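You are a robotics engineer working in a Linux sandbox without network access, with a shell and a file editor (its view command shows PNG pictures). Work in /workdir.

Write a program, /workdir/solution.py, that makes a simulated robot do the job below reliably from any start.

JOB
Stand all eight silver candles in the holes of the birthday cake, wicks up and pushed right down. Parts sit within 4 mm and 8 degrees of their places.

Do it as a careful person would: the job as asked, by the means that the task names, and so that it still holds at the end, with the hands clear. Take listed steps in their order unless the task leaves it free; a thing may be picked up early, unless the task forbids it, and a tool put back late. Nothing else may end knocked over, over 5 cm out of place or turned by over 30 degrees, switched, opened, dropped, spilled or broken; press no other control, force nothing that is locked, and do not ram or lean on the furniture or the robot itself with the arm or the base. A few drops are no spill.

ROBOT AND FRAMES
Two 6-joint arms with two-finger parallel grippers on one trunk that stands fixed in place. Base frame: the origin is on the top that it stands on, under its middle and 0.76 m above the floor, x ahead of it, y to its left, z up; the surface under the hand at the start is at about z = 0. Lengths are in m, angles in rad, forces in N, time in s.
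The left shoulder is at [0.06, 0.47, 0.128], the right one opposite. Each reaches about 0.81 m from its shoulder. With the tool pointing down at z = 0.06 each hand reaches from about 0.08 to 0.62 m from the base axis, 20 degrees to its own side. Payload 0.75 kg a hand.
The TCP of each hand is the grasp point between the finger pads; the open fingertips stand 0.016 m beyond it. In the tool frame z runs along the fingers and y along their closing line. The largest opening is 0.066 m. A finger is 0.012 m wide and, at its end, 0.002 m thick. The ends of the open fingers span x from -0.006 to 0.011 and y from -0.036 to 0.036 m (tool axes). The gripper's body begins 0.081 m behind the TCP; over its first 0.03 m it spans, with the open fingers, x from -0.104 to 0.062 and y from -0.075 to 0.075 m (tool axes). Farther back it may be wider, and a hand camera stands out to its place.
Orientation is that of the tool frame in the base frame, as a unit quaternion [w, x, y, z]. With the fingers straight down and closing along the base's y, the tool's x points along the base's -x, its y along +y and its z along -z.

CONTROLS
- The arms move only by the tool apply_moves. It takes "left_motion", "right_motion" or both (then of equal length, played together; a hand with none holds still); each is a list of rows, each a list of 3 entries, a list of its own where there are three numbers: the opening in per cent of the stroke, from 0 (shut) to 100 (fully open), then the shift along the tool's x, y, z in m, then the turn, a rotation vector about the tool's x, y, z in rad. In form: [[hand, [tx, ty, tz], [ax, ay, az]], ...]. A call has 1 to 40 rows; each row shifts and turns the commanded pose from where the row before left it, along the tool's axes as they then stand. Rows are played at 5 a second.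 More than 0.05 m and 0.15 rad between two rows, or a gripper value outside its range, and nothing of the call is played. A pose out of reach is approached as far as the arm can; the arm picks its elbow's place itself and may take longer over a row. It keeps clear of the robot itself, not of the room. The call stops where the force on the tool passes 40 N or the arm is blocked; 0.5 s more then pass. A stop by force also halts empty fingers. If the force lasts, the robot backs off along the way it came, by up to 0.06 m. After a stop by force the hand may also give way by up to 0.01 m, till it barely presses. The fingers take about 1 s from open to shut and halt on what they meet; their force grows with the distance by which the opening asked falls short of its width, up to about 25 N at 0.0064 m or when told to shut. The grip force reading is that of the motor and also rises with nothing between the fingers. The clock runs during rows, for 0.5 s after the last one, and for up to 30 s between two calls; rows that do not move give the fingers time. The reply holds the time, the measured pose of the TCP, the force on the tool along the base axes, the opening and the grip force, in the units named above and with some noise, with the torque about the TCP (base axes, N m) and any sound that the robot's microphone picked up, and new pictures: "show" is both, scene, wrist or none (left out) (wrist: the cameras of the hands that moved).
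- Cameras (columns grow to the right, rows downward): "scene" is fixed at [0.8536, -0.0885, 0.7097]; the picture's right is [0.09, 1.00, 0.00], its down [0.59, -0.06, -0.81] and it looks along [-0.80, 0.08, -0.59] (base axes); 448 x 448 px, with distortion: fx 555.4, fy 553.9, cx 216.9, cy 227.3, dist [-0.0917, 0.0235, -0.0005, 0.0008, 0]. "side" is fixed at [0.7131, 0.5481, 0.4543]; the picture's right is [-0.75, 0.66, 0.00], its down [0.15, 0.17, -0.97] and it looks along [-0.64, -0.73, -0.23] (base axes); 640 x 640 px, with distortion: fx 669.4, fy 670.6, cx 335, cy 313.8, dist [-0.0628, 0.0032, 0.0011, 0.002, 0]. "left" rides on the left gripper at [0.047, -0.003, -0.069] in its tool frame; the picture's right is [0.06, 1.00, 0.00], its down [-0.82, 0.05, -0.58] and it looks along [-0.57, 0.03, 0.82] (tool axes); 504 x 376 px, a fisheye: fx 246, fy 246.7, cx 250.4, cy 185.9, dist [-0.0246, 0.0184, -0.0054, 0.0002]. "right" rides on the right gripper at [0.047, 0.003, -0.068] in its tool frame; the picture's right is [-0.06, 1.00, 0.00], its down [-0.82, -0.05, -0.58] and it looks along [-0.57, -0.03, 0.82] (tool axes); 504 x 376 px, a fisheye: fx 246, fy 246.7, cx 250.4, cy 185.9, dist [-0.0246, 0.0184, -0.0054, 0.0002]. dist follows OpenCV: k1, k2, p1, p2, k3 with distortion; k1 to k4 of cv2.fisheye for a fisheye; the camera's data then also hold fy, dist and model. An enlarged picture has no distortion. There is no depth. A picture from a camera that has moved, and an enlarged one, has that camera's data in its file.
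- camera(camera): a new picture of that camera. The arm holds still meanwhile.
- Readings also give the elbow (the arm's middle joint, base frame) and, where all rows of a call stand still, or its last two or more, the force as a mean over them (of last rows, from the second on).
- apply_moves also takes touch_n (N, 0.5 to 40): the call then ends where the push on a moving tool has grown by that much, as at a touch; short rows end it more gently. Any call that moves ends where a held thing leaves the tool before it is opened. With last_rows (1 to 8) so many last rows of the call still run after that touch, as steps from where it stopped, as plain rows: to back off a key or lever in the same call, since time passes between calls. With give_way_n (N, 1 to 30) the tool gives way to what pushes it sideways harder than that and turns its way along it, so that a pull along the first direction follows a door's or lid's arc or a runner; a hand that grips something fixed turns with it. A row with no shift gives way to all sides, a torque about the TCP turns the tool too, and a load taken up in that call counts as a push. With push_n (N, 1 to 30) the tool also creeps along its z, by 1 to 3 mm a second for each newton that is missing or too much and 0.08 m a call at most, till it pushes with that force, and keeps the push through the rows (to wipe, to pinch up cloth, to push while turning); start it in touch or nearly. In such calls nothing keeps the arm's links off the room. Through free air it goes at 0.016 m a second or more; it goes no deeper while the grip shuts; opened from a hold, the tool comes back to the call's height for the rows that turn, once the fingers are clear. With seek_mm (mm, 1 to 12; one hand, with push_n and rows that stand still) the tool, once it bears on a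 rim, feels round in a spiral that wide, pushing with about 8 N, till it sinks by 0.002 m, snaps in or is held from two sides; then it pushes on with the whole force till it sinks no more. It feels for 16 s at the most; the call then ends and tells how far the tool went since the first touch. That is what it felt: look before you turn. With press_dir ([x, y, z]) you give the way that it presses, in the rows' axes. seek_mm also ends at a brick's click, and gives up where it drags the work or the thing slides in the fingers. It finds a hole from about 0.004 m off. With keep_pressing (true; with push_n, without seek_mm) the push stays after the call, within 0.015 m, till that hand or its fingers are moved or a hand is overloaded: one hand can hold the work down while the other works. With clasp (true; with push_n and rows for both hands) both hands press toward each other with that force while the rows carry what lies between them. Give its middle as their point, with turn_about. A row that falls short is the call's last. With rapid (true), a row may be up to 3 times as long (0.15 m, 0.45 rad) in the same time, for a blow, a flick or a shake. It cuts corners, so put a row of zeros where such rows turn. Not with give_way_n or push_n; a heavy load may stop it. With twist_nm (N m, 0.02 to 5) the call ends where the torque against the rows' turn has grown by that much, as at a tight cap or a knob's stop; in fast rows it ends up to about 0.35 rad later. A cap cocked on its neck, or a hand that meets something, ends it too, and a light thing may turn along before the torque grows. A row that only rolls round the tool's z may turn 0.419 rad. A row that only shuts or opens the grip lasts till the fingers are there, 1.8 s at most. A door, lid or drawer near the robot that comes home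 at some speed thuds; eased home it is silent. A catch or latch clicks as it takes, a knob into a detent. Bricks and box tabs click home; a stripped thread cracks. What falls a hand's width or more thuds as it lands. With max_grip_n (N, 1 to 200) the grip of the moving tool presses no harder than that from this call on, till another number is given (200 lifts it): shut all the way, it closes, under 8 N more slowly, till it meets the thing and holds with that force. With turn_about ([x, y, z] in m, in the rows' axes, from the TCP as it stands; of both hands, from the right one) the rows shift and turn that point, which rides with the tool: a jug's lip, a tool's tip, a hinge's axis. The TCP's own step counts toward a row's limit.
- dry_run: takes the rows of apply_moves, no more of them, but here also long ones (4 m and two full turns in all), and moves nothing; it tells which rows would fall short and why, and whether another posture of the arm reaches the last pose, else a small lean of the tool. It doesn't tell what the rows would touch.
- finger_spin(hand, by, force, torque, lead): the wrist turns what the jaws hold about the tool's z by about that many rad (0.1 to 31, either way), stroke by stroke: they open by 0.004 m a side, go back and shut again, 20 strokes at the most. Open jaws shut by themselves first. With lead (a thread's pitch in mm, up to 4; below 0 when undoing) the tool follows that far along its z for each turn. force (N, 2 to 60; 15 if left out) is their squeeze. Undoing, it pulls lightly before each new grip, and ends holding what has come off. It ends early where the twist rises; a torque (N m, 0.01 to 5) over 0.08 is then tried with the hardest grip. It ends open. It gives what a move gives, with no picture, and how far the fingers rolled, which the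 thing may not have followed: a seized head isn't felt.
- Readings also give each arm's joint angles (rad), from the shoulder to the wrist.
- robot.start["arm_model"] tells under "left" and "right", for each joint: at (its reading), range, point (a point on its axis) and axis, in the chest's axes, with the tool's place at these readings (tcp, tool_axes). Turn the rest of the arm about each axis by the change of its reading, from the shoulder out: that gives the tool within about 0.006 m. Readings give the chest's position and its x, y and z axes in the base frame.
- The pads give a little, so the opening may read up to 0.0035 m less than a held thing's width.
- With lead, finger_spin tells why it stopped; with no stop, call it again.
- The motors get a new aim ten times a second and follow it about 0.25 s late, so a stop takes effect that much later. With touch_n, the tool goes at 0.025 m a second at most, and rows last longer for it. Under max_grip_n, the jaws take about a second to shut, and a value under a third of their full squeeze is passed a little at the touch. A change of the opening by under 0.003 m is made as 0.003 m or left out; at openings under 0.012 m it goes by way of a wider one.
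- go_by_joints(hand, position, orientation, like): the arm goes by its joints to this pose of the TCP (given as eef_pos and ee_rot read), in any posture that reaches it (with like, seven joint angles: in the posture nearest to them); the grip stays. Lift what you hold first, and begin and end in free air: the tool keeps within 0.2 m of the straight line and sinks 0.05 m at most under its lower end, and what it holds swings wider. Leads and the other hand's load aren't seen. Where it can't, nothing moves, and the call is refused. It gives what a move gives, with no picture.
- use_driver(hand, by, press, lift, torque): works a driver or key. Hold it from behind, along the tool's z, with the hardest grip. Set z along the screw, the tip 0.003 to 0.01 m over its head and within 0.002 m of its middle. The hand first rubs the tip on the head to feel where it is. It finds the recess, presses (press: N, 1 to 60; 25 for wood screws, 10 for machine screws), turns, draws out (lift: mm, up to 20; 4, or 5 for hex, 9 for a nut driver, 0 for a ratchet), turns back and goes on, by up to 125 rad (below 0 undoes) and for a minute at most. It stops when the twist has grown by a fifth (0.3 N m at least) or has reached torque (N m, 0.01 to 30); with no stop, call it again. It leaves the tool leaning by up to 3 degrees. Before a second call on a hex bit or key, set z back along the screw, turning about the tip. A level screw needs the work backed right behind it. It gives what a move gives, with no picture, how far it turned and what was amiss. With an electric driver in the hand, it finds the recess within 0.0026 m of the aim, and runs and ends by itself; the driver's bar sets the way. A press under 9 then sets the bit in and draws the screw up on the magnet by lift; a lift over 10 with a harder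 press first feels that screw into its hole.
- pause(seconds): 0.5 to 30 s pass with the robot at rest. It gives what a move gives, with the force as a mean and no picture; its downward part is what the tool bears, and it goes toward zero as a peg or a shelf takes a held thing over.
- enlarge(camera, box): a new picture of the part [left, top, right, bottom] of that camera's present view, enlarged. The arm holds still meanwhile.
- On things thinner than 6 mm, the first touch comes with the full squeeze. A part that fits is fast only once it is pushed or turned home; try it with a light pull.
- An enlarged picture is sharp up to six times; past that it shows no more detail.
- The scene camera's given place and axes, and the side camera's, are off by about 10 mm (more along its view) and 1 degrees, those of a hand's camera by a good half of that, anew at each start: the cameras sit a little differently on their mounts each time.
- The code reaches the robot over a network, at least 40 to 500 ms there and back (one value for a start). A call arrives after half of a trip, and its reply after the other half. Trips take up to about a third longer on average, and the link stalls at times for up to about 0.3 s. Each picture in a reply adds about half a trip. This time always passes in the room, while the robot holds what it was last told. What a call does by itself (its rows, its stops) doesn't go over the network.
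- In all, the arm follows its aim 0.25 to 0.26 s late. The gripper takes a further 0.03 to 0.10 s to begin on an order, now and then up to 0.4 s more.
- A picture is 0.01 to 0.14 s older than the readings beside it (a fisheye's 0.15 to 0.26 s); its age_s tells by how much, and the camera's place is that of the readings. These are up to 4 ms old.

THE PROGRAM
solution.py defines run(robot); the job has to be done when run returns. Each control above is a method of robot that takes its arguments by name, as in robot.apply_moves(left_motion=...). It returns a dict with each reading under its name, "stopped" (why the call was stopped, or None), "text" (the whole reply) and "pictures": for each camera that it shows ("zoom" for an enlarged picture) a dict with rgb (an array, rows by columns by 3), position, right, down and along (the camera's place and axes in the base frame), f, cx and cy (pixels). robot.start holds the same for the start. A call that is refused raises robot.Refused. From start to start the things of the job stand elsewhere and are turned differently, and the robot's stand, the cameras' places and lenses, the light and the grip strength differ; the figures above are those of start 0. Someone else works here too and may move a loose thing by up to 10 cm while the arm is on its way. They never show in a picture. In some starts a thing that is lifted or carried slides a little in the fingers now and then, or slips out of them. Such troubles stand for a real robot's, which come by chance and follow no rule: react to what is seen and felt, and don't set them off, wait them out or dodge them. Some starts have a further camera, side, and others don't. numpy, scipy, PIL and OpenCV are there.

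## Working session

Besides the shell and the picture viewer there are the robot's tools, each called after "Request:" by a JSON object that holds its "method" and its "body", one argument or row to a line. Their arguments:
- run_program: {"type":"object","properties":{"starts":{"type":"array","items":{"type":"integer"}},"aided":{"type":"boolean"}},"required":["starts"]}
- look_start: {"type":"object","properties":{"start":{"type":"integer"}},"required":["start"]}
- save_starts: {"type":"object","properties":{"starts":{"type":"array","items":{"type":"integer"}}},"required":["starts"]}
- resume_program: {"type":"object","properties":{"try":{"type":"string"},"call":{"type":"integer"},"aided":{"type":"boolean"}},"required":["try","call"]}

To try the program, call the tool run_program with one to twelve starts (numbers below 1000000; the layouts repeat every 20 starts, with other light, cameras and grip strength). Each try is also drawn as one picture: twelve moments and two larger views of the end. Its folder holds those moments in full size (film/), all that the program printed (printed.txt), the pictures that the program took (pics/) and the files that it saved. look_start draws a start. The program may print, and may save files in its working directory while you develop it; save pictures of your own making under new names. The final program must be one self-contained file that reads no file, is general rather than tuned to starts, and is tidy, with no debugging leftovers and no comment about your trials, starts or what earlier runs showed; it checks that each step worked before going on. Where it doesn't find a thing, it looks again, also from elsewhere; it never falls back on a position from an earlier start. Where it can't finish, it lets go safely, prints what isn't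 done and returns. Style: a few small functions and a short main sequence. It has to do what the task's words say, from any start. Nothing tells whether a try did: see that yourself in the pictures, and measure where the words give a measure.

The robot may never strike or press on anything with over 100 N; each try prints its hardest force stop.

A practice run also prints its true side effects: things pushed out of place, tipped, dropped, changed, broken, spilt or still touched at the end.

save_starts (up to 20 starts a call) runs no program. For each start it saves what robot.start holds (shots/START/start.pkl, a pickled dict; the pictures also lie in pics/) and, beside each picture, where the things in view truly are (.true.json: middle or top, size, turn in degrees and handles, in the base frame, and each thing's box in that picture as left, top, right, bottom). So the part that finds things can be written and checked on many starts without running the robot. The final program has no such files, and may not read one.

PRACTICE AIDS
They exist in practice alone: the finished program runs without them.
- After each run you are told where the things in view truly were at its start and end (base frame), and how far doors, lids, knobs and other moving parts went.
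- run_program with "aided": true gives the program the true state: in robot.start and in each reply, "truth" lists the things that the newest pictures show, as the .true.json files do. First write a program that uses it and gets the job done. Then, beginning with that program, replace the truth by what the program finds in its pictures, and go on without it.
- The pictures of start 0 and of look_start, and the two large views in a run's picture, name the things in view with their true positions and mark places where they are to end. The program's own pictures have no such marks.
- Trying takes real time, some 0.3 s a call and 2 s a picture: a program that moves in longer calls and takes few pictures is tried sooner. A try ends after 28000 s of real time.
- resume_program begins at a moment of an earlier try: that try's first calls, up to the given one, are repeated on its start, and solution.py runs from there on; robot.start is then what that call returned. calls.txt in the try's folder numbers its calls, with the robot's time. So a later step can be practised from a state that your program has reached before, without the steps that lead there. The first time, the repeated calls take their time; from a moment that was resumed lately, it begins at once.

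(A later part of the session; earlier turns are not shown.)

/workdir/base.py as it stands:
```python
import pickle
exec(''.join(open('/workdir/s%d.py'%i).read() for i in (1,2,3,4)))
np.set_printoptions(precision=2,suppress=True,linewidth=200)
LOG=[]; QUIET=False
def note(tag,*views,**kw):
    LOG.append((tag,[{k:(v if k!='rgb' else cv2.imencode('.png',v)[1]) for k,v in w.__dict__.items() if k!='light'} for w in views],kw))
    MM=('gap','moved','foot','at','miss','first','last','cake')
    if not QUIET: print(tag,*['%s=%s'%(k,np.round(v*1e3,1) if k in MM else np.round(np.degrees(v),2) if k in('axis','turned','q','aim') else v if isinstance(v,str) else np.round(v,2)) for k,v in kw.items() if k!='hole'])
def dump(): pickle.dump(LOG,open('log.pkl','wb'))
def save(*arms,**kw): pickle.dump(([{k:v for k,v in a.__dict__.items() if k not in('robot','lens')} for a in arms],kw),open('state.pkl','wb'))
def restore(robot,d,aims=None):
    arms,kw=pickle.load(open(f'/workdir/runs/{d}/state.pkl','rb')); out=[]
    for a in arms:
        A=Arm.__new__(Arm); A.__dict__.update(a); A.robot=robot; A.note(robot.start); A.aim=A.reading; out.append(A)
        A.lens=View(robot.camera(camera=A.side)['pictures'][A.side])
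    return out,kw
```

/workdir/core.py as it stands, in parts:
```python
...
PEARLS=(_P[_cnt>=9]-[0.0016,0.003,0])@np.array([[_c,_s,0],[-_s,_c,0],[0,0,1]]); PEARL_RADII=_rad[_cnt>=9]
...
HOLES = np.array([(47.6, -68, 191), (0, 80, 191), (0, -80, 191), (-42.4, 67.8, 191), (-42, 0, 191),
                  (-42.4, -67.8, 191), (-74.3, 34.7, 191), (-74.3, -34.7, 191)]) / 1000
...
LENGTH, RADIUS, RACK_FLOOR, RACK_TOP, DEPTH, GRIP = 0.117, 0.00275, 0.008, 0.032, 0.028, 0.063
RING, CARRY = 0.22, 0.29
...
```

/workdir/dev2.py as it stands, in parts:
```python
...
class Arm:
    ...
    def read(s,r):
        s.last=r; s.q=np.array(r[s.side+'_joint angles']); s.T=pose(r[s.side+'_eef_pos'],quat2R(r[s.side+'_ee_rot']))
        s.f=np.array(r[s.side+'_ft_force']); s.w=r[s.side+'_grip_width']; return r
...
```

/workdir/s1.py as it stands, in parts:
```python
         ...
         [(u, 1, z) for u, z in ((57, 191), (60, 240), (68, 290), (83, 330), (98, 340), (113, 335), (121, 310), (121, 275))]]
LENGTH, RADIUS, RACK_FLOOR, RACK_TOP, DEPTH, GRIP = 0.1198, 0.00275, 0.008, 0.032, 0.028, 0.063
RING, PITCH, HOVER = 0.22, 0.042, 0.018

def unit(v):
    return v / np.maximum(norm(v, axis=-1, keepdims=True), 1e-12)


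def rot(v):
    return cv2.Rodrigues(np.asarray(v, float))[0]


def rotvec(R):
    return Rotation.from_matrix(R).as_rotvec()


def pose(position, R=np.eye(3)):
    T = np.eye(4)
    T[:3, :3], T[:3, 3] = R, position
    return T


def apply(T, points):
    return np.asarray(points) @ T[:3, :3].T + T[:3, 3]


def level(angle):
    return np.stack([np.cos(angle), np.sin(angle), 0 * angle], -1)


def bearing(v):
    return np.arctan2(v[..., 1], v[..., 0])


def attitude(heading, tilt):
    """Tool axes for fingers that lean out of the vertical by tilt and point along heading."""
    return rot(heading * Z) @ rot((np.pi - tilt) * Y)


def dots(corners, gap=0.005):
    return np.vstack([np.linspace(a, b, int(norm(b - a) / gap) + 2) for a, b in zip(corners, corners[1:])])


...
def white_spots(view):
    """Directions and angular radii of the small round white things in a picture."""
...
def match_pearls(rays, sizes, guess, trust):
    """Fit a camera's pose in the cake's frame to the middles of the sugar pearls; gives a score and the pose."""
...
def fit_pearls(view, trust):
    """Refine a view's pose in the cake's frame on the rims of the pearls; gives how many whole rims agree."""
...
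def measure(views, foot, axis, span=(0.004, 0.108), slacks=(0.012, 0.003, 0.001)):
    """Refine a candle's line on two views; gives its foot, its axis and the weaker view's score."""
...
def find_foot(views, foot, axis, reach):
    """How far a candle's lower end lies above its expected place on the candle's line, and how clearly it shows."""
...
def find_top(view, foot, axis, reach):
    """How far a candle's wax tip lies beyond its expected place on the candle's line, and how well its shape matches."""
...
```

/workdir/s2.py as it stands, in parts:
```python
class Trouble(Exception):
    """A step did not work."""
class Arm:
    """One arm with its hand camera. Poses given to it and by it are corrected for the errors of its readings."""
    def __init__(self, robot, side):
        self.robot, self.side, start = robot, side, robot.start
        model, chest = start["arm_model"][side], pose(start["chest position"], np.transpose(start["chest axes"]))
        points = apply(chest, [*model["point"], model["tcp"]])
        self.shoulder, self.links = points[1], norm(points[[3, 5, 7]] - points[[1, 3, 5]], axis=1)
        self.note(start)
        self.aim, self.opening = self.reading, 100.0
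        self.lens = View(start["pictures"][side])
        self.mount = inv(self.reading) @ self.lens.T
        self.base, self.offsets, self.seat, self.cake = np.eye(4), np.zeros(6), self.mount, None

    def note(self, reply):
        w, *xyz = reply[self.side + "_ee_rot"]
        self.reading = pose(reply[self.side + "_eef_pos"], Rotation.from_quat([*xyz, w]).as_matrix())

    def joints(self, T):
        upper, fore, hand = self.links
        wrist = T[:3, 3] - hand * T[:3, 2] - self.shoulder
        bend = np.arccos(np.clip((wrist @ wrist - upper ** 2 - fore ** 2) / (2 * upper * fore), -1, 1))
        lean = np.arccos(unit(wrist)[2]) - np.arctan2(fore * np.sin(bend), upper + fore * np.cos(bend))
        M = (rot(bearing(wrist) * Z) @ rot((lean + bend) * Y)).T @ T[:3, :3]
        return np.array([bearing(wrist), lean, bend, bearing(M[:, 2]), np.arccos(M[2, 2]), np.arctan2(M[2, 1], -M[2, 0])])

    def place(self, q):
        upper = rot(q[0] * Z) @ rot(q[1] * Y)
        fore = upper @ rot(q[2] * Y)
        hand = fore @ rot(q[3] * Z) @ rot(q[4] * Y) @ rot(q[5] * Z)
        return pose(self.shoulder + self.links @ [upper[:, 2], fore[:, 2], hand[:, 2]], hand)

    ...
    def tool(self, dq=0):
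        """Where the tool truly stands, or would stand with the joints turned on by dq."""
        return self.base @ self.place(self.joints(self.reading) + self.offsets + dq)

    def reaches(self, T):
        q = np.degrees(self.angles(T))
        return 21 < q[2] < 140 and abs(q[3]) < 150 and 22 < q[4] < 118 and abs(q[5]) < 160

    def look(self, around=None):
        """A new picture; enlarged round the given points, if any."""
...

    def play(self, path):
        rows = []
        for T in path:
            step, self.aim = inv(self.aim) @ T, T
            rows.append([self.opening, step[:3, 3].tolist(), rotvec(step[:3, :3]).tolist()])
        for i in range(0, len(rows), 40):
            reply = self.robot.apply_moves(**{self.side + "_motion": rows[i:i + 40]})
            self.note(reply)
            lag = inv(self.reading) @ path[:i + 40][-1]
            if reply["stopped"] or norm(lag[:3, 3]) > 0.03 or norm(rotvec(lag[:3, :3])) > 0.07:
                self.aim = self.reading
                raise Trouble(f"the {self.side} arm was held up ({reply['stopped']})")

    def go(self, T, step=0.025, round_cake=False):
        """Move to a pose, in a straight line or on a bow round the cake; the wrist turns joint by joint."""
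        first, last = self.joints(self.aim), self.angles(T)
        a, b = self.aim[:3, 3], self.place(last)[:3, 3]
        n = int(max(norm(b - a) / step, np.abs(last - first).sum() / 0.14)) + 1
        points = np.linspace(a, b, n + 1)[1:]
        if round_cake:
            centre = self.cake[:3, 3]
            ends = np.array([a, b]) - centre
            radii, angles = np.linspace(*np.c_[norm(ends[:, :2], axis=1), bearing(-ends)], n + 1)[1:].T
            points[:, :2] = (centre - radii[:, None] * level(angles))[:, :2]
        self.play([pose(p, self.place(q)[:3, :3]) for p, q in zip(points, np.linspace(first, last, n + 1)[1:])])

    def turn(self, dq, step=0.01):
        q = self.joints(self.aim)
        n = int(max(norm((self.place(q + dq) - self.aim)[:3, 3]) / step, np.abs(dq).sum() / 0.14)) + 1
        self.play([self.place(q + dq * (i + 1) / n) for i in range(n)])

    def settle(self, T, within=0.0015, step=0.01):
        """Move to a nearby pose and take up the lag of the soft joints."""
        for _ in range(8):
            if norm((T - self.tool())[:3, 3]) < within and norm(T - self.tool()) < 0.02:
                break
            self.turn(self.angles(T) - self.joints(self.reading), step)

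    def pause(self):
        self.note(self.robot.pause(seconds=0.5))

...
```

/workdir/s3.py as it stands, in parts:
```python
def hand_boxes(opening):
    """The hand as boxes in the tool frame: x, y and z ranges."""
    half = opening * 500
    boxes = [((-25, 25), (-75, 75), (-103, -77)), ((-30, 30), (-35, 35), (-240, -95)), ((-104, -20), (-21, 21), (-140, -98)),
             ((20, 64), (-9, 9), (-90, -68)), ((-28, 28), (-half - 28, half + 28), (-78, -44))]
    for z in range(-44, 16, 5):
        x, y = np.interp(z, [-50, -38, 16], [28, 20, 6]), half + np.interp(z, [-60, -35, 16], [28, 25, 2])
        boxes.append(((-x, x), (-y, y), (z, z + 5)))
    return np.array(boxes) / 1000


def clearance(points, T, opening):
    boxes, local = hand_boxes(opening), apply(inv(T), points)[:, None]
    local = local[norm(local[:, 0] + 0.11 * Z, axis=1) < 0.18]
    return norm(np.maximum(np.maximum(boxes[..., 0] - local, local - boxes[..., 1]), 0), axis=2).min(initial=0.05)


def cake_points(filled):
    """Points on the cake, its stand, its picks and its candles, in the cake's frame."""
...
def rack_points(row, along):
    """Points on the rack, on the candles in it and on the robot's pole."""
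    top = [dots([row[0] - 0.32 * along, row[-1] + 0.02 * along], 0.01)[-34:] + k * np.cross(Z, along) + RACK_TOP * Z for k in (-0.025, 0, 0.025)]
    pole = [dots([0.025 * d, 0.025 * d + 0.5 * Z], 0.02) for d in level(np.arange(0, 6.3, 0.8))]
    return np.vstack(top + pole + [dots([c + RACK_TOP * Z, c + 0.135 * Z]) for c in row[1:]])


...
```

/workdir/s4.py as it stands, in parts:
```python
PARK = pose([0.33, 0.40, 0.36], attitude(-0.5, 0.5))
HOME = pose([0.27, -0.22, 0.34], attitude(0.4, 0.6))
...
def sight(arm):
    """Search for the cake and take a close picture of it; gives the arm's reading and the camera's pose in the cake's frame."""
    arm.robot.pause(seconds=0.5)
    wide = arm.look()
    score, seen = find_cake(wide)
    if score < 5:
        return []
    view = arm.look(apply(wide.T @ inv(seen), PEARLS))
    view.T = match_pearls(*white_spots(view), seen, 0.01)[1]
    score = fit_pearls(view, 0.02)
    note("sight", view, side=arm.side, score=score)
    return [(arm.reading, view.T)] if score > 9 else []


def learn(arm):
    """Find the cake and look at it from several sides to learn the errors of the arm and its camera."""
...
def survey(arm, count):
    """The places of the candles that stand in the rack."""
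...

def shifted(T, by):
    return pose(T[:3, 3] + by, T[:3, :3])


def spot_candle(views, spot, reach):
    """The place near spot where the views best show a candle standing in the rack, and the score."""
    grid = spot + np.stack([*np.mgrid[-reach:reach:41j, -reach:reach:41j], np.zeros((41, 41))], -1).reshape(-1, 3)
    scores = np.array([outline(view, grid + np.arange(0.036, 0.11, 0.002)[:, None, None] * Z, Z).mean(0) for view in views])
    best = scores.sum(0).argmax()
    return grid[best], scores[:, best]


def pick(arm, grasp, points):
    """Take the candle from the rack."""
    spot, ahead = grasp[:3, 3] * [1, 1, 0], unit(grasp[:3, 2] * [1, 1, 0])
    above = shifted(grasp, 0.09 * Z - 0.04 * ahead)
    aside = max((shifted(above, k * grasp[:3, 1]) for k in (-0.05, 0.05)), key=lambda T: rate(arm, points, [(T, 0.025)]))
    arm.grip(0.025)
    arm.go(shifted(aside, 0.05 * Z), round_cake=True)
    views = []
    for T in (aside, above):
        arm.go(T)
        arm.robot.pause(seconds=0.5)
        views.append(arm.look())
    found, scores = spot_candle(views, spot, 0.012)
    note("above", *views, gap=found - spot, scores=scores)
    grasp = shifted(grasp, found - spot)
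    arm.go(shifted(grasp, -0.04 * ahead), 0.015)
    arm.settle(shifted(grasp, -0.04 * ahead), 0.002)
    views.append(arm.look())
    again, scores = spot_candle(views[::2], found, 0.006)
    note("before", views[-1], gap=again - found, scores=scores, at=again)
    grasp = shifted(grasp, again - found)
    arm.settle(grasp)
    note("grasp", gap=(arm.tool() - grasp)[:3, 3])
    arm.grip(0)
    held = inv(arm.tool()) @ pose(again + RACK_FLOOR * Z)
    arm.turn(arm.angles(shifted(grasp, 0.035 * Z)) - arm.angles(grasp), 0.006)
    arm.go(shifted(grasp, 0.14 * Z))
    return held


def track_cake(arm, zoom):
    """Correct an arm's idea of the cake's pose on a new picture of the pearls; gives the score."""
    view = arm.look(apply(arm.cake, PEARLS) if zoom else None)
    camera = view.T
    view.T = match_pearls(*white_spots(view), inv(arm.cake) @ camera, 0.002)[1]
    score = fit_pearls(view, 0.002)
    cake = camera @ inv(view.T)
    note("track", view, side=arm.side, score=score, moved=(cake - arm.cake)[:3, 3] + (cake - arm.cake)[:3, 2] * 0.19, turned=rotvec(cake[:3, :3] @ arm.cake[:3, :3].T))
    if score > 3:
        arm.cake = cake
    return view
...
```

Request:
{"method": "resume_program", "body": {
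  "try": "014_start20",
  "call": 88,
  "aided": true
}}

```text
start 20: the program ran to its end; ended at 202 s after 28 calls; force stops 0; side effects: candle is still touched; picture: runs/027_start20/film.png
truly, at the start (base frame, m): silver birthday candle middle [0.203, 0.124, 0.072], turned 179.0 degrees; silver birthday candle middle [0.202, 0.082, 0.072], turned 179.0 degrees; silver birthday candle middle [0.202, 0.04, 0.072], turned 179.0 degrees; silver birthday candle middle [0.201, -0.002, 0.072], turned 179.0 degrees; silver birthday candle middle [0.2, -0.044, 0.072], turned 179.0 degrees; silver birthday candle middle [0.199, -0.086, 0.072], turned 179.0 degrees; silver birthday candle middle [0.199, -0.128, 0.072], turned 179.0 degrees; silver birthday candle middle [0.198, -0.17, 0.072], turned 179.0 degrees; pearl cake pick middle [0.496, -0.138, 0.242], turned -90.0 degrees; pearl cake pick middle [0.496, 0.01, 0.237], turned 90.0 degrees; chocolate birthday cake middle [0.47, -0.07, 0.157], turned 0.0 degrees; pearl cake pick middle [0.561, -0.066, 0.252], turned 0.0 degrees; greeting card middle [0.501, 0.52, 0.074], turned -85.0 degrees; black mobile phone middle [0.29, 0.44, 0.005], turned -80.0 degrees; phone side button middle [0.324, 0.408, 0.005], slid to -0.0 (shut 0.0, open 0.001); glass cake stand middle [0.47, -0.07, 0.053], turned 180.0 degrees
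truly, at the end (base frame, m): silver birthday candle middle [0.203, 0.124, 0.072], turned 179.0 degrees; silver birthday candle middle [0.202, 0.082, 0.072], turned 179.0 degrees; silver birthday candle middle [0.202, 0.04, 0.072], turned 179.0 degrees; silver birthday candle middle [0.201, -0.002, 0.072], turned 179.0 degrees; silver birthday candle middle [0.2, -0.044, 0.072], turned 179.0 degrees; silver birthday candle middle [0.199, -0.086, 0.072], turned 179.0 degrees; silver birthday candle middle [0.199, -0.128, 0.072], turned 179.0 degrees; silver birthday candle middle [0.42, -0.063, 0.308], turned 179.0 degrees; pearl cake pick middle [0.496, -0.138, 0.242], turned -90.0 degrees; pearl cake pick middle [0.496, 0.01, 0.237], turned 90.0 degrees; pearl cake pick middle [0.561, -0.066, 0.252], turned 0.0 degrees; chocolate birthday cake middle [0.47, -0.07, 0.157], turned 0.0 degrees; glass cake stand middle [0.47, -0.07, 0.053], turned 180.0 degrees; wooden candle block middle [0.201, -0.023, 0.016], turned -91.0 degrees; lighter safety slide middle [0.285, -0.28, 0.011], slid to -0.0 (shut 0.0, open 0.008); red candle lighter middle [0.305, -0.304, 0.011], turned 20.0 degrees
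truly, parts that move: phone side button slides from 0 (shut) to 1 (open) mm: -0 at the start, -0 to -0 on the way, -0 at the end; lighter safety slide slides from 0 (shut) to 8 (open) mm: -0 at the start, -0 to -0 on the way, -0 at the end
  0.06 -0.03 -0.09  0.05] lag [ 0.28 -0.38  0.79 -0.2  -0.34  0.22]
1 dp [-0.2  0.  -0.7] dq [ 0.06  0.03  0.09 -0.14  0.05  0.12] lag [ 0.24 -0.41  0.74 -0.09 -0.4   0.15]
2 dp [ 0.   0.1 -0.3] dq [ 0.01  0.02  0.04 -0.03 -0.03  0.05] lag [ 0.26 -0.43  0.74 -0.09 -0.37  0.15]
3 dp [-0.8  0.9  0. ] dq [ 0.13  0.03 -0.03 -0.02 -0.    0.13] lag [ 0.16 -0.46  0.81 -0.1  -0.38  0.07]
4 dp [ 0.   0.  -0.3] dq [-0.02 -0.03  0.09  0.02 -0.1  -0.09] lag [ 0.21 -0.43  0.75 -0.16 -0.28  0.21]
5 dp [ 0.   0.  -0.1] dq [ 0.02  0.02 -0.01 -0.06  0.05  0.15] lag [ 0.22 -0.46  0.8  -0.13 -0.33  0.11]
6 dp [-0.4 -0.1 -0.4] dq [ 0.04 -0.06  0.16 -0.07 -0.04  0.12] lag [ 0.2  -0.4   0.67 -0.08 -0.3   0.03]
7 dp [ 0.  -0.1 -1.4] dq [ 0.    0.05  0.14 -0.03  0.01  0.08] lag [ 0.22 -0.45  0.57 -0.08 -0.3   0.  ]
8 dp [ 0.   0.  -0.2] dq [ 0.   -0.    0.04 -0.02 -0.03  0.03] lag [ 0.25 -0.46  0.57 -0.09 -0.28  0.02]
9 dp [ 0.   0.  -0.2] dq [ 0.   -0.    0.04 -0.02 -0.03  0.03] lag [ 0.28 -0.46  0.56 -0.11 -0.26  0.04]
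10 dp [-0.1  0.1 -0.1] dq [ 0.02  0.01  0.01 -0.02  0.    0.03] lag [ 0.28 -0.47  0.59 -0.12 -0.26  0.06]
11 dp [ 0.2 -0.3 -0.2] dq [-0.06 -0.06  0.12  0.05 -0.13 -0.13] lag [ 0.37 -0.41  0.51 -0.2  -0.14  0.24]
12 dp [-1.   0.8  0.1] dq [ 0.22  0.05 -0.02 -0.29  0.15  0.39] lag [ 0.18 -0.46  0.57  0.06 -0.29 -0.1 ]
13 dp [-0.2 -0.1 -1. ] dq [ 0.03  0.03  0.08 -0.01  0.07  0.04] lag [ 0.18 -0.49  0.52  0.03 -0.37 -0.09]
14 dp [ 0.   0.  -0.2] dq [ 0.   -0.    0.04 -0.02 -0.03  0.03] lag [ 0.21 -0.49  0.52  0.02 -0.34 -0.07]
15 dp [0. 0. 0.] dq [-0.05 -0.08  0.11  0.1  -0.2  -0.11] lag [ 0.29 -0.42  0.44 -0.11 -0.15  0.09]
16 dp [-0.1  0.1 -0.1] dq [ 0.02  0.01  0.01 -0.02  0.    0.03] lag [ 0.29 -0.43  0.46 -0.12 -0.15  0.11]
17 dp [0. 0. 0.] dq [0. 0. 0. 0. 0. 0.] lag [ 0.32 -0.43  0.5  -0.15 -0.16  0.17]
18 dp [ 0.   0.  -0.1] dq [ 0.05  0.08 -0.09 -0.11  0.18  0.13] lag [ 0.29 -0.51  0.63 -0.08 -0.35  0.09]
19 dp [-0.1  0.   0. ] dq [-0.04 -0.09  0.13  0.09 -0.19 -0.1 ] lag [ 0.36 -0.42  0.54 -0.2  -0.16  0.24]
20 dp [-0.9  1.   0. ] dq [ 0.16  0.06 -0.09 -0.02  0.09 -0.02] lag [ 0.23 -0.49  0.66 -0.2  -0.25  0.31]
21 dp [ 0.   0.  -0.1] dq [ 0.   -0.    0.02 -0.01 -0.01  0.02] lag [ 0.25 -0.49  0.68 -0.22 -0.24  0.34]
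22 dp [0. 0. 0.] dq [ 0.02  0.02 -0.03 -0.05  0.06  0.14] lag [ 0.26 -0.52  0.74 -0.2  -0.31  0.26]
23 dp [0.  0.1 0.1] dq [-0.   -0.06  0.12 -0.1  -0.18  0.15] lag [ 0.29 -0.46  0.66 -0.13 -0.13  0.16]
cmd [ 0.03 -0.    0.03 -0.03 -0.    0.05]
```

```bash
cd /workdir && cp s2.py s2_old.py && cp s3.py s3_old.py && cp s4.py s4_old.py && python - <<'E'
s=open('s1.py').read()
a=s.index('HOLES = '); b=s.index('WIRES = ')
s=s[:a]+'''HOLES = np.array([(48.6, -68.1, 191), (0.2, 80.2, 191), (0.7, -80.4, 191), (-41.7, 67.8, 191), (-41.5, -0.6, 191),
                  (-41.1, -68.3, 191), (-73.8, 34.2, 191), (-73.5, -35.7, 191)]) / 1000
'''+s[b:]
s=s.replace("0.1198, 0.00275, 0.008, 0.032, 0.028, 0.063","0.1198, 0.00275, 0.008, 0.032, 0.026, 0.063")
s=s.replace("RING, PITCH, HOVER = 0.22, 0.042, 0.018","RING, PITCH, TILT = 0.22, 0.042, np.radians(60)")
s=s.replace('''def dots(corners''','''def shifted(T, by):
    return pose(T[:3, 3] + by, T[:3, :3])


def line(*corners, gap=0.01):
    """Poses along straight lines from each of some poses to the next."""
    path = []
    for A, B in zip(corners, corners[1:]):
        shift, turn = (B - A)[:3, 3], rotvec(B[:3, :3] @ A[:3, :3].T)
        n = int(max(norm(shift), 0.15 * norm(turn)) / gap) + 1
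        path += [pose(A[:3, 3] + k * shift, rot(k * turn) @ A[:3, :3]) for k in np.arange(1, n + 1) / n]
    return path


def dots(corners''')
open('s1.py','w').write(s)

s=open('s2.py').read()
a=s.index('    def play(self'); b=s.index('def hand_boxes')
s=s[:a]+'''    def play(self, path):
        rows = []
        for T in path:
            step, self.aim = inv(self.aim) @ T, T
            rows.append([self.opening, step[:3, 3].tolist(), rotvec(step[:3, :3]).tolist()])
        for i in range(0, len(rows), 40):
            reply = self.robot.apply_moves(**{self.side + "_motion": rows[i:i + 40]})
            self.note(reply)
            lag = inv(self.reading) @ path[:i + 40][-1]
            if reply["stopped"] or norm(lag[:3, 3]) > 0.035 or norm(rotvec(lag[:3, :3])) > 0.08:
                self.aim = self.reading
                raise Trouble(f"the {self.side} arm was held up ({reply['stopped']})")

    def glide(self, path, step=0.002):
        """Follow poses that lie close together, leading each joint by its sag and by the friction that it meets."""
        q, aims = self.joints(self.reading), [self.joints(self.aim)]
        for T in path:
            first, q = q, self.angles(T)
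            reach = self.links[0] * np.sin(q[1]) + self.links[1] * np.sin(q[1] + q[2])
            friction = np.radians([0.12, 0.1 + 1.3 * reach, 0.45, 0.2, 0.24, 0.12])
            lead = self.sag + np.clip((q - first) / 0.002, -1, 1) * friction
            if np.abs(first + lead - aims[-1]).sum() > 0.004:
                aims += list(np.linspace(aims[-1], first + lead, int(np.abs(first + lead - aims[-1]).sum() / 0.06) + 2)[1:])
            n = int(max(norm((self.place(q) - self.place(first))[:3, 3]) / step, np.abs(q - first).sum() / 0.14)) + 1
            aims += list(np.linspace(first, q, n + 1)[1:] + lead)
        self.play([self.place(aim) for aim in aims[1:] + aims[-1:]])
        now = self.joints(self.reading)
        self.sag += 0.6 * (np.abs(now - first) > 0.003) * np.clip(q - now, -0.01, 0.01)
        self.sag = np.clip(self.sag, aims[-1] - now - 1.3 * friction, aims[-1] - now + 1.3 * friction)

    def go(self, T, round_cake=False):
        """Move to a far pose, in a straight line or on a bow round the cake; the wrist turns joint by joint."""
        first, last = self.joints(self.reading), self.angles(T)
        ends = np.array([self.tool()[:3, 3], T[:3, 3]])
        n = int(max(norm(ends[1] - ends[0]) / 0.022, np.abs(last - first).sum() / 0.12)) + 1
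        points = np.linspace(*ends, n + 1)[1:]
        if round_cake:
            centre = self.cake[:3, 3]
            radii, angles = np.linspace(*np.c_[norm((ends - centre)[:, :2], axis=1), bearing(centre - ends)], n + 1)[1:].T
            points[:, :2] = (centre - radii[:, None] * level(angles))[:, :2]
        self.glide([pose(p, self.tool(dq)[:3, :3]) for p, dq in zip(points, np.linspace(0, last - first, n + 1)[1:])], 0.03)

    def settle(self, T, within=0.0015):
        """Move to a nearby pose and correct the landing."""
        self.glide(line(self.tool(), T), 0.006)
        for _ in range(4):
            if norm((T - self.tool())[:3, 3]) > within:
                self.glide([T])

    def pause(self):
        self.note(self.robot.pause(seconds=0.5))

    def grip(self, width):
        self.opening = min(100.0, 100 * width / 0.066)
        self.play([self.aim])


'''
s=s.replace("self.aim, self.opening = self.reading, 100.0","self.aim, self.opening, self.sag = self.reading, 100.0, np.zeros(6)")
open('s2.py','w').write(s)
E
sed -n 1,30p s3.py
```

```text
def hand_boxes(opening):
    """The hand as boxes in the tool frame: x, y and z ranges."""
    half = opening * 500
    boxes = [((-25, 25), (-75, 75), (-103, -77)), ((-30, 30), (-35, 35), (-240, -95)), ((-104, -20), (-21, 21), (-140, -98)),
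             ((20, 64), (-9, 9), (-90, -68)), ((-28, 28), (-half - 28, half + 28), (-78, -44))]
    for z in range(-44, 16, 5):
        x, y = np.interp(z, [-50, -38, 16], [28, 20, 6]), half + np.interp(z, [-60, -35, 16], [28, 25, 2])
        boxes.append(((-x, x), (-y, y), (z, z + 5)))
    return np.array(boxes) / 1000


def clearance(points, T, opening):
    boxes, local = hand_boxes(opening), apply(inv(T), points)[:, None]
    local = local[norm(local[:, 0] + 0.11 * Z, axis=1) < 0.18]
    return norm(np.maximum(np.maximum(boxes[..., 0] - local, local - boxes[..., 1]), 0), axis=2).min(initial=0.05)


def cake_points(filled):
    """Points on the cake, its stand, its picks and its candles, in the cake's frame."""
    ring = level(np.linspace(0, 2 * np.pi, 100))
    rims = [r * ring + z * Z for r, z in ((0.171, 0.105), (0.15, 0.1), (0.114, 0.15), (0.114, 0.19), (0.09, 0.192), (0.065, 0.192))]
    wires = [dots(np.array(wire) / 1000) for wire in WIRES]
    balls = [wire[-2] + 0.006 * ring[::12] for wire in wires]
    return np.vstack(rims + wires + balls + [dots([hole, hole + 0.1 * Z]) for hole in filled])


def rack_points(row, along):
    """Points on the rack, on the candles in it and on the robot's pole."""
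    top = [dots([row[0] - 0.32 * along, row[-1] + 0.02 * along], 0.01)[-34:] + k * np.cross(Z, along) + RACK_TOP * Z for k in (-0.025, 0, 0.025)]
    pole = [dots([0.025 * d, 0.025 * d + 0.5 * Z], 0.02) for d in level(np.arange(0, 6.3, 0.8))]Traceback (most recent call last):
  File "<stdin>", line 26, in <module>
ValueError: substring not found
```

```bash
cd /workdir && python - <<'E'
s=open('s2.py').read()
a=s.index('    def play(self')
s=s[:a]+'''    def play(self, path):
        rows = []
        for T in path:
            step, self.aim = inv(self.aim) @ T, T
            rows.append([self.opening, step[:3, 3].tolist(), rotvec(step[:3, :3]).tolist()])
        for i in range(0, len(rows), 40):
            reply = self.robot.apply_moves(**{self.side + "_motion": rows[i:i + 40]})
            self.note(reply)
            lag = inv(self.reading) @ path[:i + 40][-1]
            if reply["stopped"] or norm(lag[:3, 3]) > 0.035 or norm(rotvec(lag[:3, :3])) > 0.08:
                self.aim = self.reading
                raise Trouble(f"the {self.side} arm was held up ({reply['stopped']})")

    def glide(self, path, step=0.002):
        """Follow poses that lie close together, leading each joint by its sag and by the friction that it meets."""
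        q, aims = self.joints(self.reading), [self.joints(self.aim)]
        for T in path:
            first, q = q, self.angles(T)
            reach = self.links[0] * np.sin(q[1]) + self.links[1] * np.sin(q[1] + q[2])
            friction = np.radians([0.12, 0.1 + 1.3 * reach, 0.45, 0.2, 0.24, 0.12])
            lead = self.sag + np.clip((q - first) / 0.002, -1, 1) * friction
            if np.abs(first + lead - aims[-1]).sum() > 0.004:
                aims += list(np.linspace(aims[-1], first + lead, int(np.abs(first + lead - aims[-1]).sum() / 0.06) + 2)[1:])
            n = int(max(norm((self.place(q) - self.place(first))[:3, 3]) / step, np.abs(q - first).sum() / 0.14)) + 1
            aims += list(np.linspace(first, q, n + 1)[1:] + lead)
        self.play([self.place(aim) for aim in aims[1:] + aims[-1:]])
        now = self.joints(self.reading)
        self.sag += 0.6 * (np.abs(now - first) > 0.003) * np.clip(q - now, -0.01, 0.01)
        self.sag = np.clip(self.sag, aims[-1] - now - 1.3 * friction, aims[-1] - now + 1.3 * friction)

    def go(self, T, round_cake=False):
        """Move to a far pose, in a straight line or on a bow round the cake; the wrist turns joint by joint."""
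        first, last = self.joints(self.reading), self.angles(T)
        ends = np.array([self.tool()[:3, 3], T[:3, 3]])
        n = int(max(norm(ends[1] - ends[0]) / 0.022, np.abs(last - first).sum() / 0.12)) + 1
        points = np.linspace(*ends, n + 1)[1:]
        if round_cake:
            centre = self.cake[:3, 3]
            radii, angles = np.linspace(*np.c_[norm((ends - centre)[:, :2], axis=1), bearing(centre - ends)], n + 1)[1:].T
            points[:, :2] = (centre - radii[:, None] * level(angles))[:, :2]
        self.glide([pose(p, self.tool(dq)[:3, :3]) for p, dq in zip(points, np.linspace(0, last - first, n + 1)[1:])], 0.03)

    def slide(self, *corners):
        """Move slowly along straight lines through some poses."""
        self.glide(line(self.tool(), *corners), 0.011)

    def settle(self, T, within=0.0015):
        """Move to a nearby pose and correct the landing."""
        self.slide(T)
        for _ in range(4):
            if norm((T - self.tool())[:3, 3]) > within:
                self.glide([T])

    def pause(self):
        self.note(self.robot.pause(seconds=0.5))

    def grip(self, width):
        self.opening = min(100.0, 100 * width / 0.066)
        self.play([self.aim])


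'''
open('s2.py','w').write(s)
s=open('s3.py').read()
a=s.index('def rack_points')
s=s[:a]+'''def rack_points(row, along):
    """Points on the rack, on its candles but the first, and on the robot's pole."""
    top = [dots([row[-1] - 0.312 * along, row[-1] + 0.018 * along], 0.01) + k * np.cross(Z, along) + RACK_TOP * Z for k in (-0.025, 0, 0.025)]
    pole = [dots([0.025 * d, 0.025 * d + 0.5 * Z], 0.02) for d in level(np.arange(0, 6.3, 0.8))]
    return np.vstack(top + pole + [dots([c + RACK_TOP * Z, c + 0.135 * Z]) for c in row[1:]])


def rate(arm, points, stops):
    """Free room round the hand at the tightest of some (pose, opening) stops; negative if one is out of reach."""
    if not all(arm.reaches(T) for T, _ in stops):
        return -1
    return min(min(clearance(points, T, opening) for T, opening in stops), 0.016)


# Stages of putting a candle in: how far it leans toward the hand (degrees), and its foot from the hole's mouth (mm)
# toward the hand and upward. The low edge of the leaning foot dips in, is drawn against the rim, and the candle rises.
HOVER = (19, -2, 18)
DIP = [(17.5, -2, 10), (15.5, -2, 5), (13.5, -2, 2), (12, -1.8, -0.2), (10, 2, -1.1), (7.5, 1, -3.5)]
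SINK = [(4, 0, -7), (1, 0, -12), (0, 0, -17), (0, 0, -22)]


class Way:
    """How the hand comes to one hole; poses are in the cake's frame."""

    def __init__(self, hole, heading, tilt, ease):
        self.hole, self.heading, self.tilt, self.ease = hole, heading, tilt, ease
        self.hold = pose(GRIP * Z, attitude(0, tilt))

    def candle(self, lean, back, up):
        return pose(self.hole + (up * Z - back * level(self.heading)) / 1000, rot(self.heading * Z) @ rot(-np.radians(lean) * Y))

    def tool(self, *stage):
        return self.candle(*stage) @ self.hold

    def outside(self):
        """The pose on the ring round the cake from which the hand comes in."""
        hover, d = self.tool(*HOVER), level(self.heading - self.ease)
        at = hover[:3, 3] * [1, 1, 0]
        far = at @ d + np.sqrt((at @ d) ** 2 + RING ** 2 - at @ at)
        return pose(hover[:3, 3] - far * d, rot(-self.ease * Z) @ hover[:3, :3])

    def backed(self):
        return self.tool(3, 25, -10)

    def room(self, arm, points):
        carrying = line(self.tool(*HOVER), self.outside(), gap=0.02) + [self.tool(*stage) for stage in [HOVER] + DIP[1::2] + SINK[::2]]
        leaving = [self.tool(*SINK[-1])] + line(self.tool(*SINK[-1]), self.backed(), self.outside(), gap=0.02)
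        room = rate(arm, apply(arm.cake, points), [(arm.cake @ T, 0.004) for T in carrying] + [(arm.cake @ T, 0.01) for T in leaving])
        swept = np.vstack([apply(T @ inv(self.hold), dots([0 * Z, 0.127 * Z])) for T in carrying]) if room > 0 else points
        return min(room, cKDTree(points[points[:, 2] > 0.195]).query(swept)[0].min() - 2 * RADIUS)


def plan_place(arm, hole, points):
    """The roomiest way to a hole."""
    for tilt in np.radians([55, 62]):
        ways = [Way(hole, heading, tilt, ease) for heading in np.radians(np.arange(-20, 131, 3)) for ease in (0, 0.4)]
        rooms = [way.room(arm, points) for way in ways]
        best = np.argmax([room - 0.002 * abs(way.heading - 0.3) - 0.002 * way.ease for way, room in zip(ways, rooms)])
        if rooms[best] > 0.008:
            break
    note("way", room=rooms[best] * 1000, angles=np.degrees([ways[best].heading, tilt, ways[best].ease]))
    if rooms[best] <= 0:
        raise Trouble("a hole is out of reach")
    return ways[best]


def plan_pick(arm, spot, points, way):
    """The pose in which the hand takes a candle from the rack, leaning as it will over the cake."""
    def option(heading):
        R, at, back = attitude(heading, way.tilt), spot + (RACK_FLOOR + GRIP) * Z, -0.04 * level(heading)
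        room = rate(arm, points, [(pose(at + back + 0.09 * Z, R), 0.025), (pose(at + back, R), 0.025), (pose(at, R), 0.025),
                                  (pose(at + 0.06 * Z, R), 0.004), (pose(at + 0.14 * Z, R), 0.004)])
        q = arm.angles(pose(at, R))
        return room - 0.0005 * np.abs(q - arm.angles(arm.cake @ way.outside())).sum() + 0.003 * min(q[4], 0.7), room, pose(at, R)
    _, room, grasp = max((option(h) for h in np.radians(np.arange(-20, 141, 5))), key=lambda o: o[0])
    note("plan", room=room * 1000, heading=np.degrees(bearing(grasp[:3, 2])))
    if room <= 0:
        raise Trouble("a candle is out of reach")
    return grasp


def plan_watch(arm, way, filled):
    """A pose from which the other hand's camera sees a candle over a hole from the side and apart from the rest."""
    options = []
    for angle in np.radians(np.arange(60, 181, 3)):
        eye = 0.285 * level(angle) + 0.32 * Z
        sight = bearing(way.hole - eye)
        apart = np.abs(bearing(np.reshape(filled, (-1, 3)) - eye) - sight).min(initial=0.06)
        for turn in (0, 0.25, 0.5):
            T = pose(np.zeros(3), attitude(sight - turn, 1.0))
            T = arm.cake @ shifted(T, eye - apply(T, arm.seat[:3, 3]))
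            if arm.angles(T)[2] > 0.35:
                options.append((abs(np.sin(sight - way.heading)) + 15 * apart - turn, angle, T))
    return max(options, key=lambda o: o[:2])[2]


'''
open('s3.py','w').write(s)

s=open('s4.py').read()
a=s.index('def shifted'); b=s.index('def spot_candle'); s=s[:a]+s[b:]
s=s.replace("arm.robot.pause(seconds=0.5)","arm.pause()")
a=s.index('def pick(')
s=s[:a]+'''def pick(arm, grasp, points):
    """Take a candle from the rack; gives the tool's pose in the candle's frame."""
    spot, heading = grasp[:3, 3] * [1, 1, 0], bearing(grasp[:3, 2])
    back = -0.04 * level(heading)
    above = shifted(grasp, back + 0.09 * Z)
    aside = max((shifted(above, k * grasp[:3, 1]) for k in (-0.05, 0.05)), key=lambda T: rate(arm, points, [(T, 0.025)]))
    arm.grip(0.025)
    arm.go(shifted(aside, 0.05 * Z), round_cake=True)
    views = []
    for T in (aside, above):
        arm.go(T)
        views.append(arm.look())
    found, scores = spot_candle(views, spot, 0.012)
    note("above", *views, gap=found - spot, scores=scores)
    arm.settle(shifted(grasp, found - spot + back), 0.002)
    views.append(arm.look())
    found, scores = spot_candle(views[::2], found, 0.006)
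    note("before", views[-1], gap=found - spot, scores=scores, at=found)
    arm.settle(shifted(grasp, found - spot))
    note("grasp", gap=(arm.tool() - grasp)[:3, 3] - found + spot)
    arm.grip(0)
    arm.pause()
    start = arm.tool()
    arm.slide(shifted(start, 0.03 * Z))
    arm.go(shifted(start, 0.14 * Z))
    return inv(pose(found + RACK_FLOOR * Z, rot(heading * Z))) @ start


def track_cake(arm, zoom):
    """Correct an arm's idea of the cake's pose on a new picture of the pearls; gives the picture."""
    view = arm.look(apply(arm.cake, PEARLS) if zoom else None)
    camera = view.T
    view.T = match_pearls(*white_spots(view), inv(arm.cake) @ camera, 0.002)[1]
    score = fit_pearls(view, 0.002)
    cake = camera @ inv(view.T)
    note("track", view, side=arm.side, score=score, moved=(cake - arm.cake)[:3, 3] + (cake - arm.cake)[:3, 2] * 0.19, turned=rotvec(cake[:3, :3] @ arm.cake[:3, :3].T))
    if score > 3:
        arm.cake = cake
    else:
        view.T = inv(arm.cake) @ camera
    return view


def glance(hand, hold):
    """Make sure on the hand's own camera that it holds a candle, and see how far that has slid."""
    view = hand.look()
    candle = hand.tool() @ inv(hold)
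    foot, axis, scores = measure([view], candle[:3, 3], candle[:3, 2], (0.015, 0.05), (0.003, 0.001))
    slide, match = find_top(view, foot, axis, 0.025)
    note("glance", view, scores=np.array(scores), slide=slide * 1000, match=match, foot=foot, axis=axis)
    if scores[0] < 0.3 and match < 0.65:
        raise Trouble("the hand is empty")
    return shifted(hold, -slide * Z) if match > 0.65 else hold


def inspect(hand, watcher, way):
    """Measure the held candle with both cameras and correct the hold; gives the candle's pose in the cake's frame."""
    hand.pause()
    candle, views = inv(hand.cake) @ hand.tool() @ inv(way.hold), []
    for arm in (watcher, hand):
        wide = track_cake(arm, arm is watcher)
        views.append(arm.look(apply(arm.cake @ candle, [-0.015 * Z, 0.055 * Z])))
        views[-1].T = inv(arm.cake) @ views[-1].T
    tool = inv(hand.cake) @ hand.tool()
    hand.pause()
    hand.cake, candle = hand.tool() @ inv(tool), tool @ inv(way.hold)
    span = max(0.005, way.hole[2] + 0.004 - candle[2, 3]), way.hold[2, 3] - 0.013
    foot, axis, scores = measure(views, candle[:3, 3], candle[:3, 2], span)
    slide, match = find_top(wide, foot, axis, 0.02)
    foot, rest = foot + slide * axis, (0, 0)
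    if foot[2] > way.hole[2] + 0.004:
        rest = find_foot(views, foot, axis, 0.0025)
        foot = foot + rest[0] * axis
    note("measure", *views, match=match, rest=rest[0] * 1e3, gap=foot - candle[:3, 3], axis=axis, scores=np.array(scores), foot=foot - way.hole, hole=way.hole)
    candle = pose(foot, rot(np.cross(candle[:3, 2], axis)) @ candle[:3, :3])
    way.hold = inv(candle) @ tool
    return candle


def follow(hand, way, stages):
    for stage in stages:
        hand.glide([hand.cake @ way.tool(*stage)])
        note("stage", at=rot(-way.heading * Z) @ (inv(hand.cake) @ hand.tool() @ inv(way.hold) - way.candle(*stage))[:3, 3])


def dip(hand, watcher, way):
    """Bring the held candle's foot a few millimetres into the hole."""
    for _ in range(5):
        inspect(hand, watcher, way)
        follow(hand, way, DIP)
        candle = inspect(hand, watcher, way)
        depth = way.hole[2] - candle[2, 3]
        mouth = candle[:3, 3] + depth * candle[:3, 2] - way.hole
        note("dip", depth=depth * 1000, miss=mouth, hole=way.hole)
        if depth > 0.0018 and norm(mouth) < 0.002:
            return
        lifted = shifted(hand.tool(), 0.012 * Z)
        hand.slide(lifted, hand.cake @ way.tool(*HOVER))
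    raise Trouble("a candle would not go into its hole")


def standing(hand, hole):
    """How far a candle that stands in a hole is from the bottom, by the height of its top."""
    view = track_cake(hand, False)
    foot, axis, scores = measure([view], hole - DEPTH * Z, Z, (DEPTH + 0.012, 0.1), (0.005, 0.001))
    high, match = find_top(view, foot, axis, 0.02)
    note("standing", view, high=high * 1000, match=match, scores=np.array(scores), foot=foot - hole, axis=axis)
    return high


def plant(hand, watcher, way, filled):
    hand.go(hand.cake @ way.outside(), round_cake=True)
    way.hold = glance(hand, way.hold)
    hand.slide(hand.cake @ way.tool(*HOVER))
    watcher.go(plan_watch(watcher, way, filled), round_cake=True)
    dip(hand, watcher, way)
    follow(hand, way, SINK)
    hand.grip(0.01)
    hand.slide(hand.cake @ way.backed())
    standing(hand, way.hole)
    hand.slide(hand.cake @ way.outside())
    watcher.go(PARK, round_cake=True)


def run(robot):
    hand, watcher = Arm(robot, "right"), Arm(robot, "left")
    watcher.go(PARK)
    hand.grip(0)
    watcher.grip(0)
    hand.go(HOME)
    learn(watcher)
    watcher.go(PARK)
    learn(hand)
    row = survey(hand, 8)
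    along = unit(row[-1] - row[0])
    for i, hole in enumerate(HOLES):
        note("hole", name="HGFEDCBA"[i])
        points = np.vstack([cake_points(HOLES[:i]), apply(inv(hand.cake), rack_points(row[i:], along))])
        way = plan_place(hand, hole, points)
        points = apply(hand.cake, points)
        way.hold = pick(hand, plan_pick(hand, row[i], points, way), points)
        plant(hand, watcher, way, HOLES[:i])
'''
open('s4.py','w').write(s)
E
cat > flow.py <<'E'
from base import *
import base
def run(robot):
  try: base.run(robot)
  finally: dump()
E
cat tplan.py | head -40
```

```text
from core import *; import lib,time,sys
class Rb: pass
def ring_point(cake,p,d):
    rel=(p-cake[:3,3])*[1,1,0]; b=rel@d
    return p-d*(b+np.sqrt(b*b+RING**2-rel@rel))
def rack_points(row,others):
    a=unit(row[-1]-row[0]); n=np.cross(Z,a)
    top=[dots([row[0]-0.02*a+k*n,row[-1]+0.02*a+k*n],0.01)*[1,1,0]+RACK_TOP*Z for k in(-0.025,0,0.025)]
    pole=[dots([0.035*d,0.035*d+0.5*Z],0.02) for d in level(np.arange(0,6.3,0.8))]
    return np.vstack(top+pole+[dots([c*[1,1,0]+0.03*Z,c*[1,1,0]+0.135*Z]) for c in others])
def best(arm,points,tilt,options):
    out=[]
    for key,R,stops in options:
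        if all(arm.reaches(pose(p,R)) for p,_ in stops):
            out.append((min(clearance(points,pose(p,R),w) for p,w in stops),key))
    return out
if __name__=='__main__':
  for st in map(int,sys.argv[1:]):
    r=Rb(); r.start=lib.start(st); A=Arm(r,'right'); T=lib.truth(st)
    print(st,np.degrees(A.joints(A.reading)),np.abs(A.place(A.joints(A.reading))-A.reading).max())
    cy=[t for t in T if 'pick' in t['name'] and t['yaw']==90][0]['centre'][1]-0.08; K=pose([0.47,cy,0])
    row=np.array(sorted([t['centre'] for t in T if 'silver' in t['name']],key=lambda c:c[1]))
    for i,h in enumerate(apply(K,HOLES)):
        pts=np.vstack([apply(K,cake_points(HOLES[:i])),rack_points(row,row[i+1:])]); s='%d '%i
        for t in (50,55,60,65,70,75,80):
            O=[];P=[];c=row[i]*[1,1,0]+(RACK_FLOOR+GRIP)*Z
            for hd in range(-20,131,5):
                R=attitude(np.radians(hd),np.radians(t)); d=level(np.radians(hd)); seat=h+(GRIP-DEPTH)*Z; hov=h+(GRIP+0.015)*Z
                for a in (hd,hd-25):
                    e=ring_point(K,hov,level(np.radians(a)))
                    O.append(((hd,a),R,[(seat,.012),(seat-0.025*d,.012),(hov,.004),(hov*.8+e*.2,.004),(hov*.6+e*.4,.004),(e,.004)]))
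                P.append((hd,R,[(c,.025),(c-0.035*d,.025),(c-0.035*d+0.08*Z,.025),(c+0.06*Z,0.004),(c+0.14*Z,0.004)]))
            o=best(A,pts,t,O); p=best(A,pts,t,P)
            f=lambda o:('%2d@%s'%(max(o)[0]*1e3,str(max(o)[1]).replace(' ','')) if o else '--')
            s+=' t%d %s/%s'%(t,f(o),f(p))
        print(s)
```

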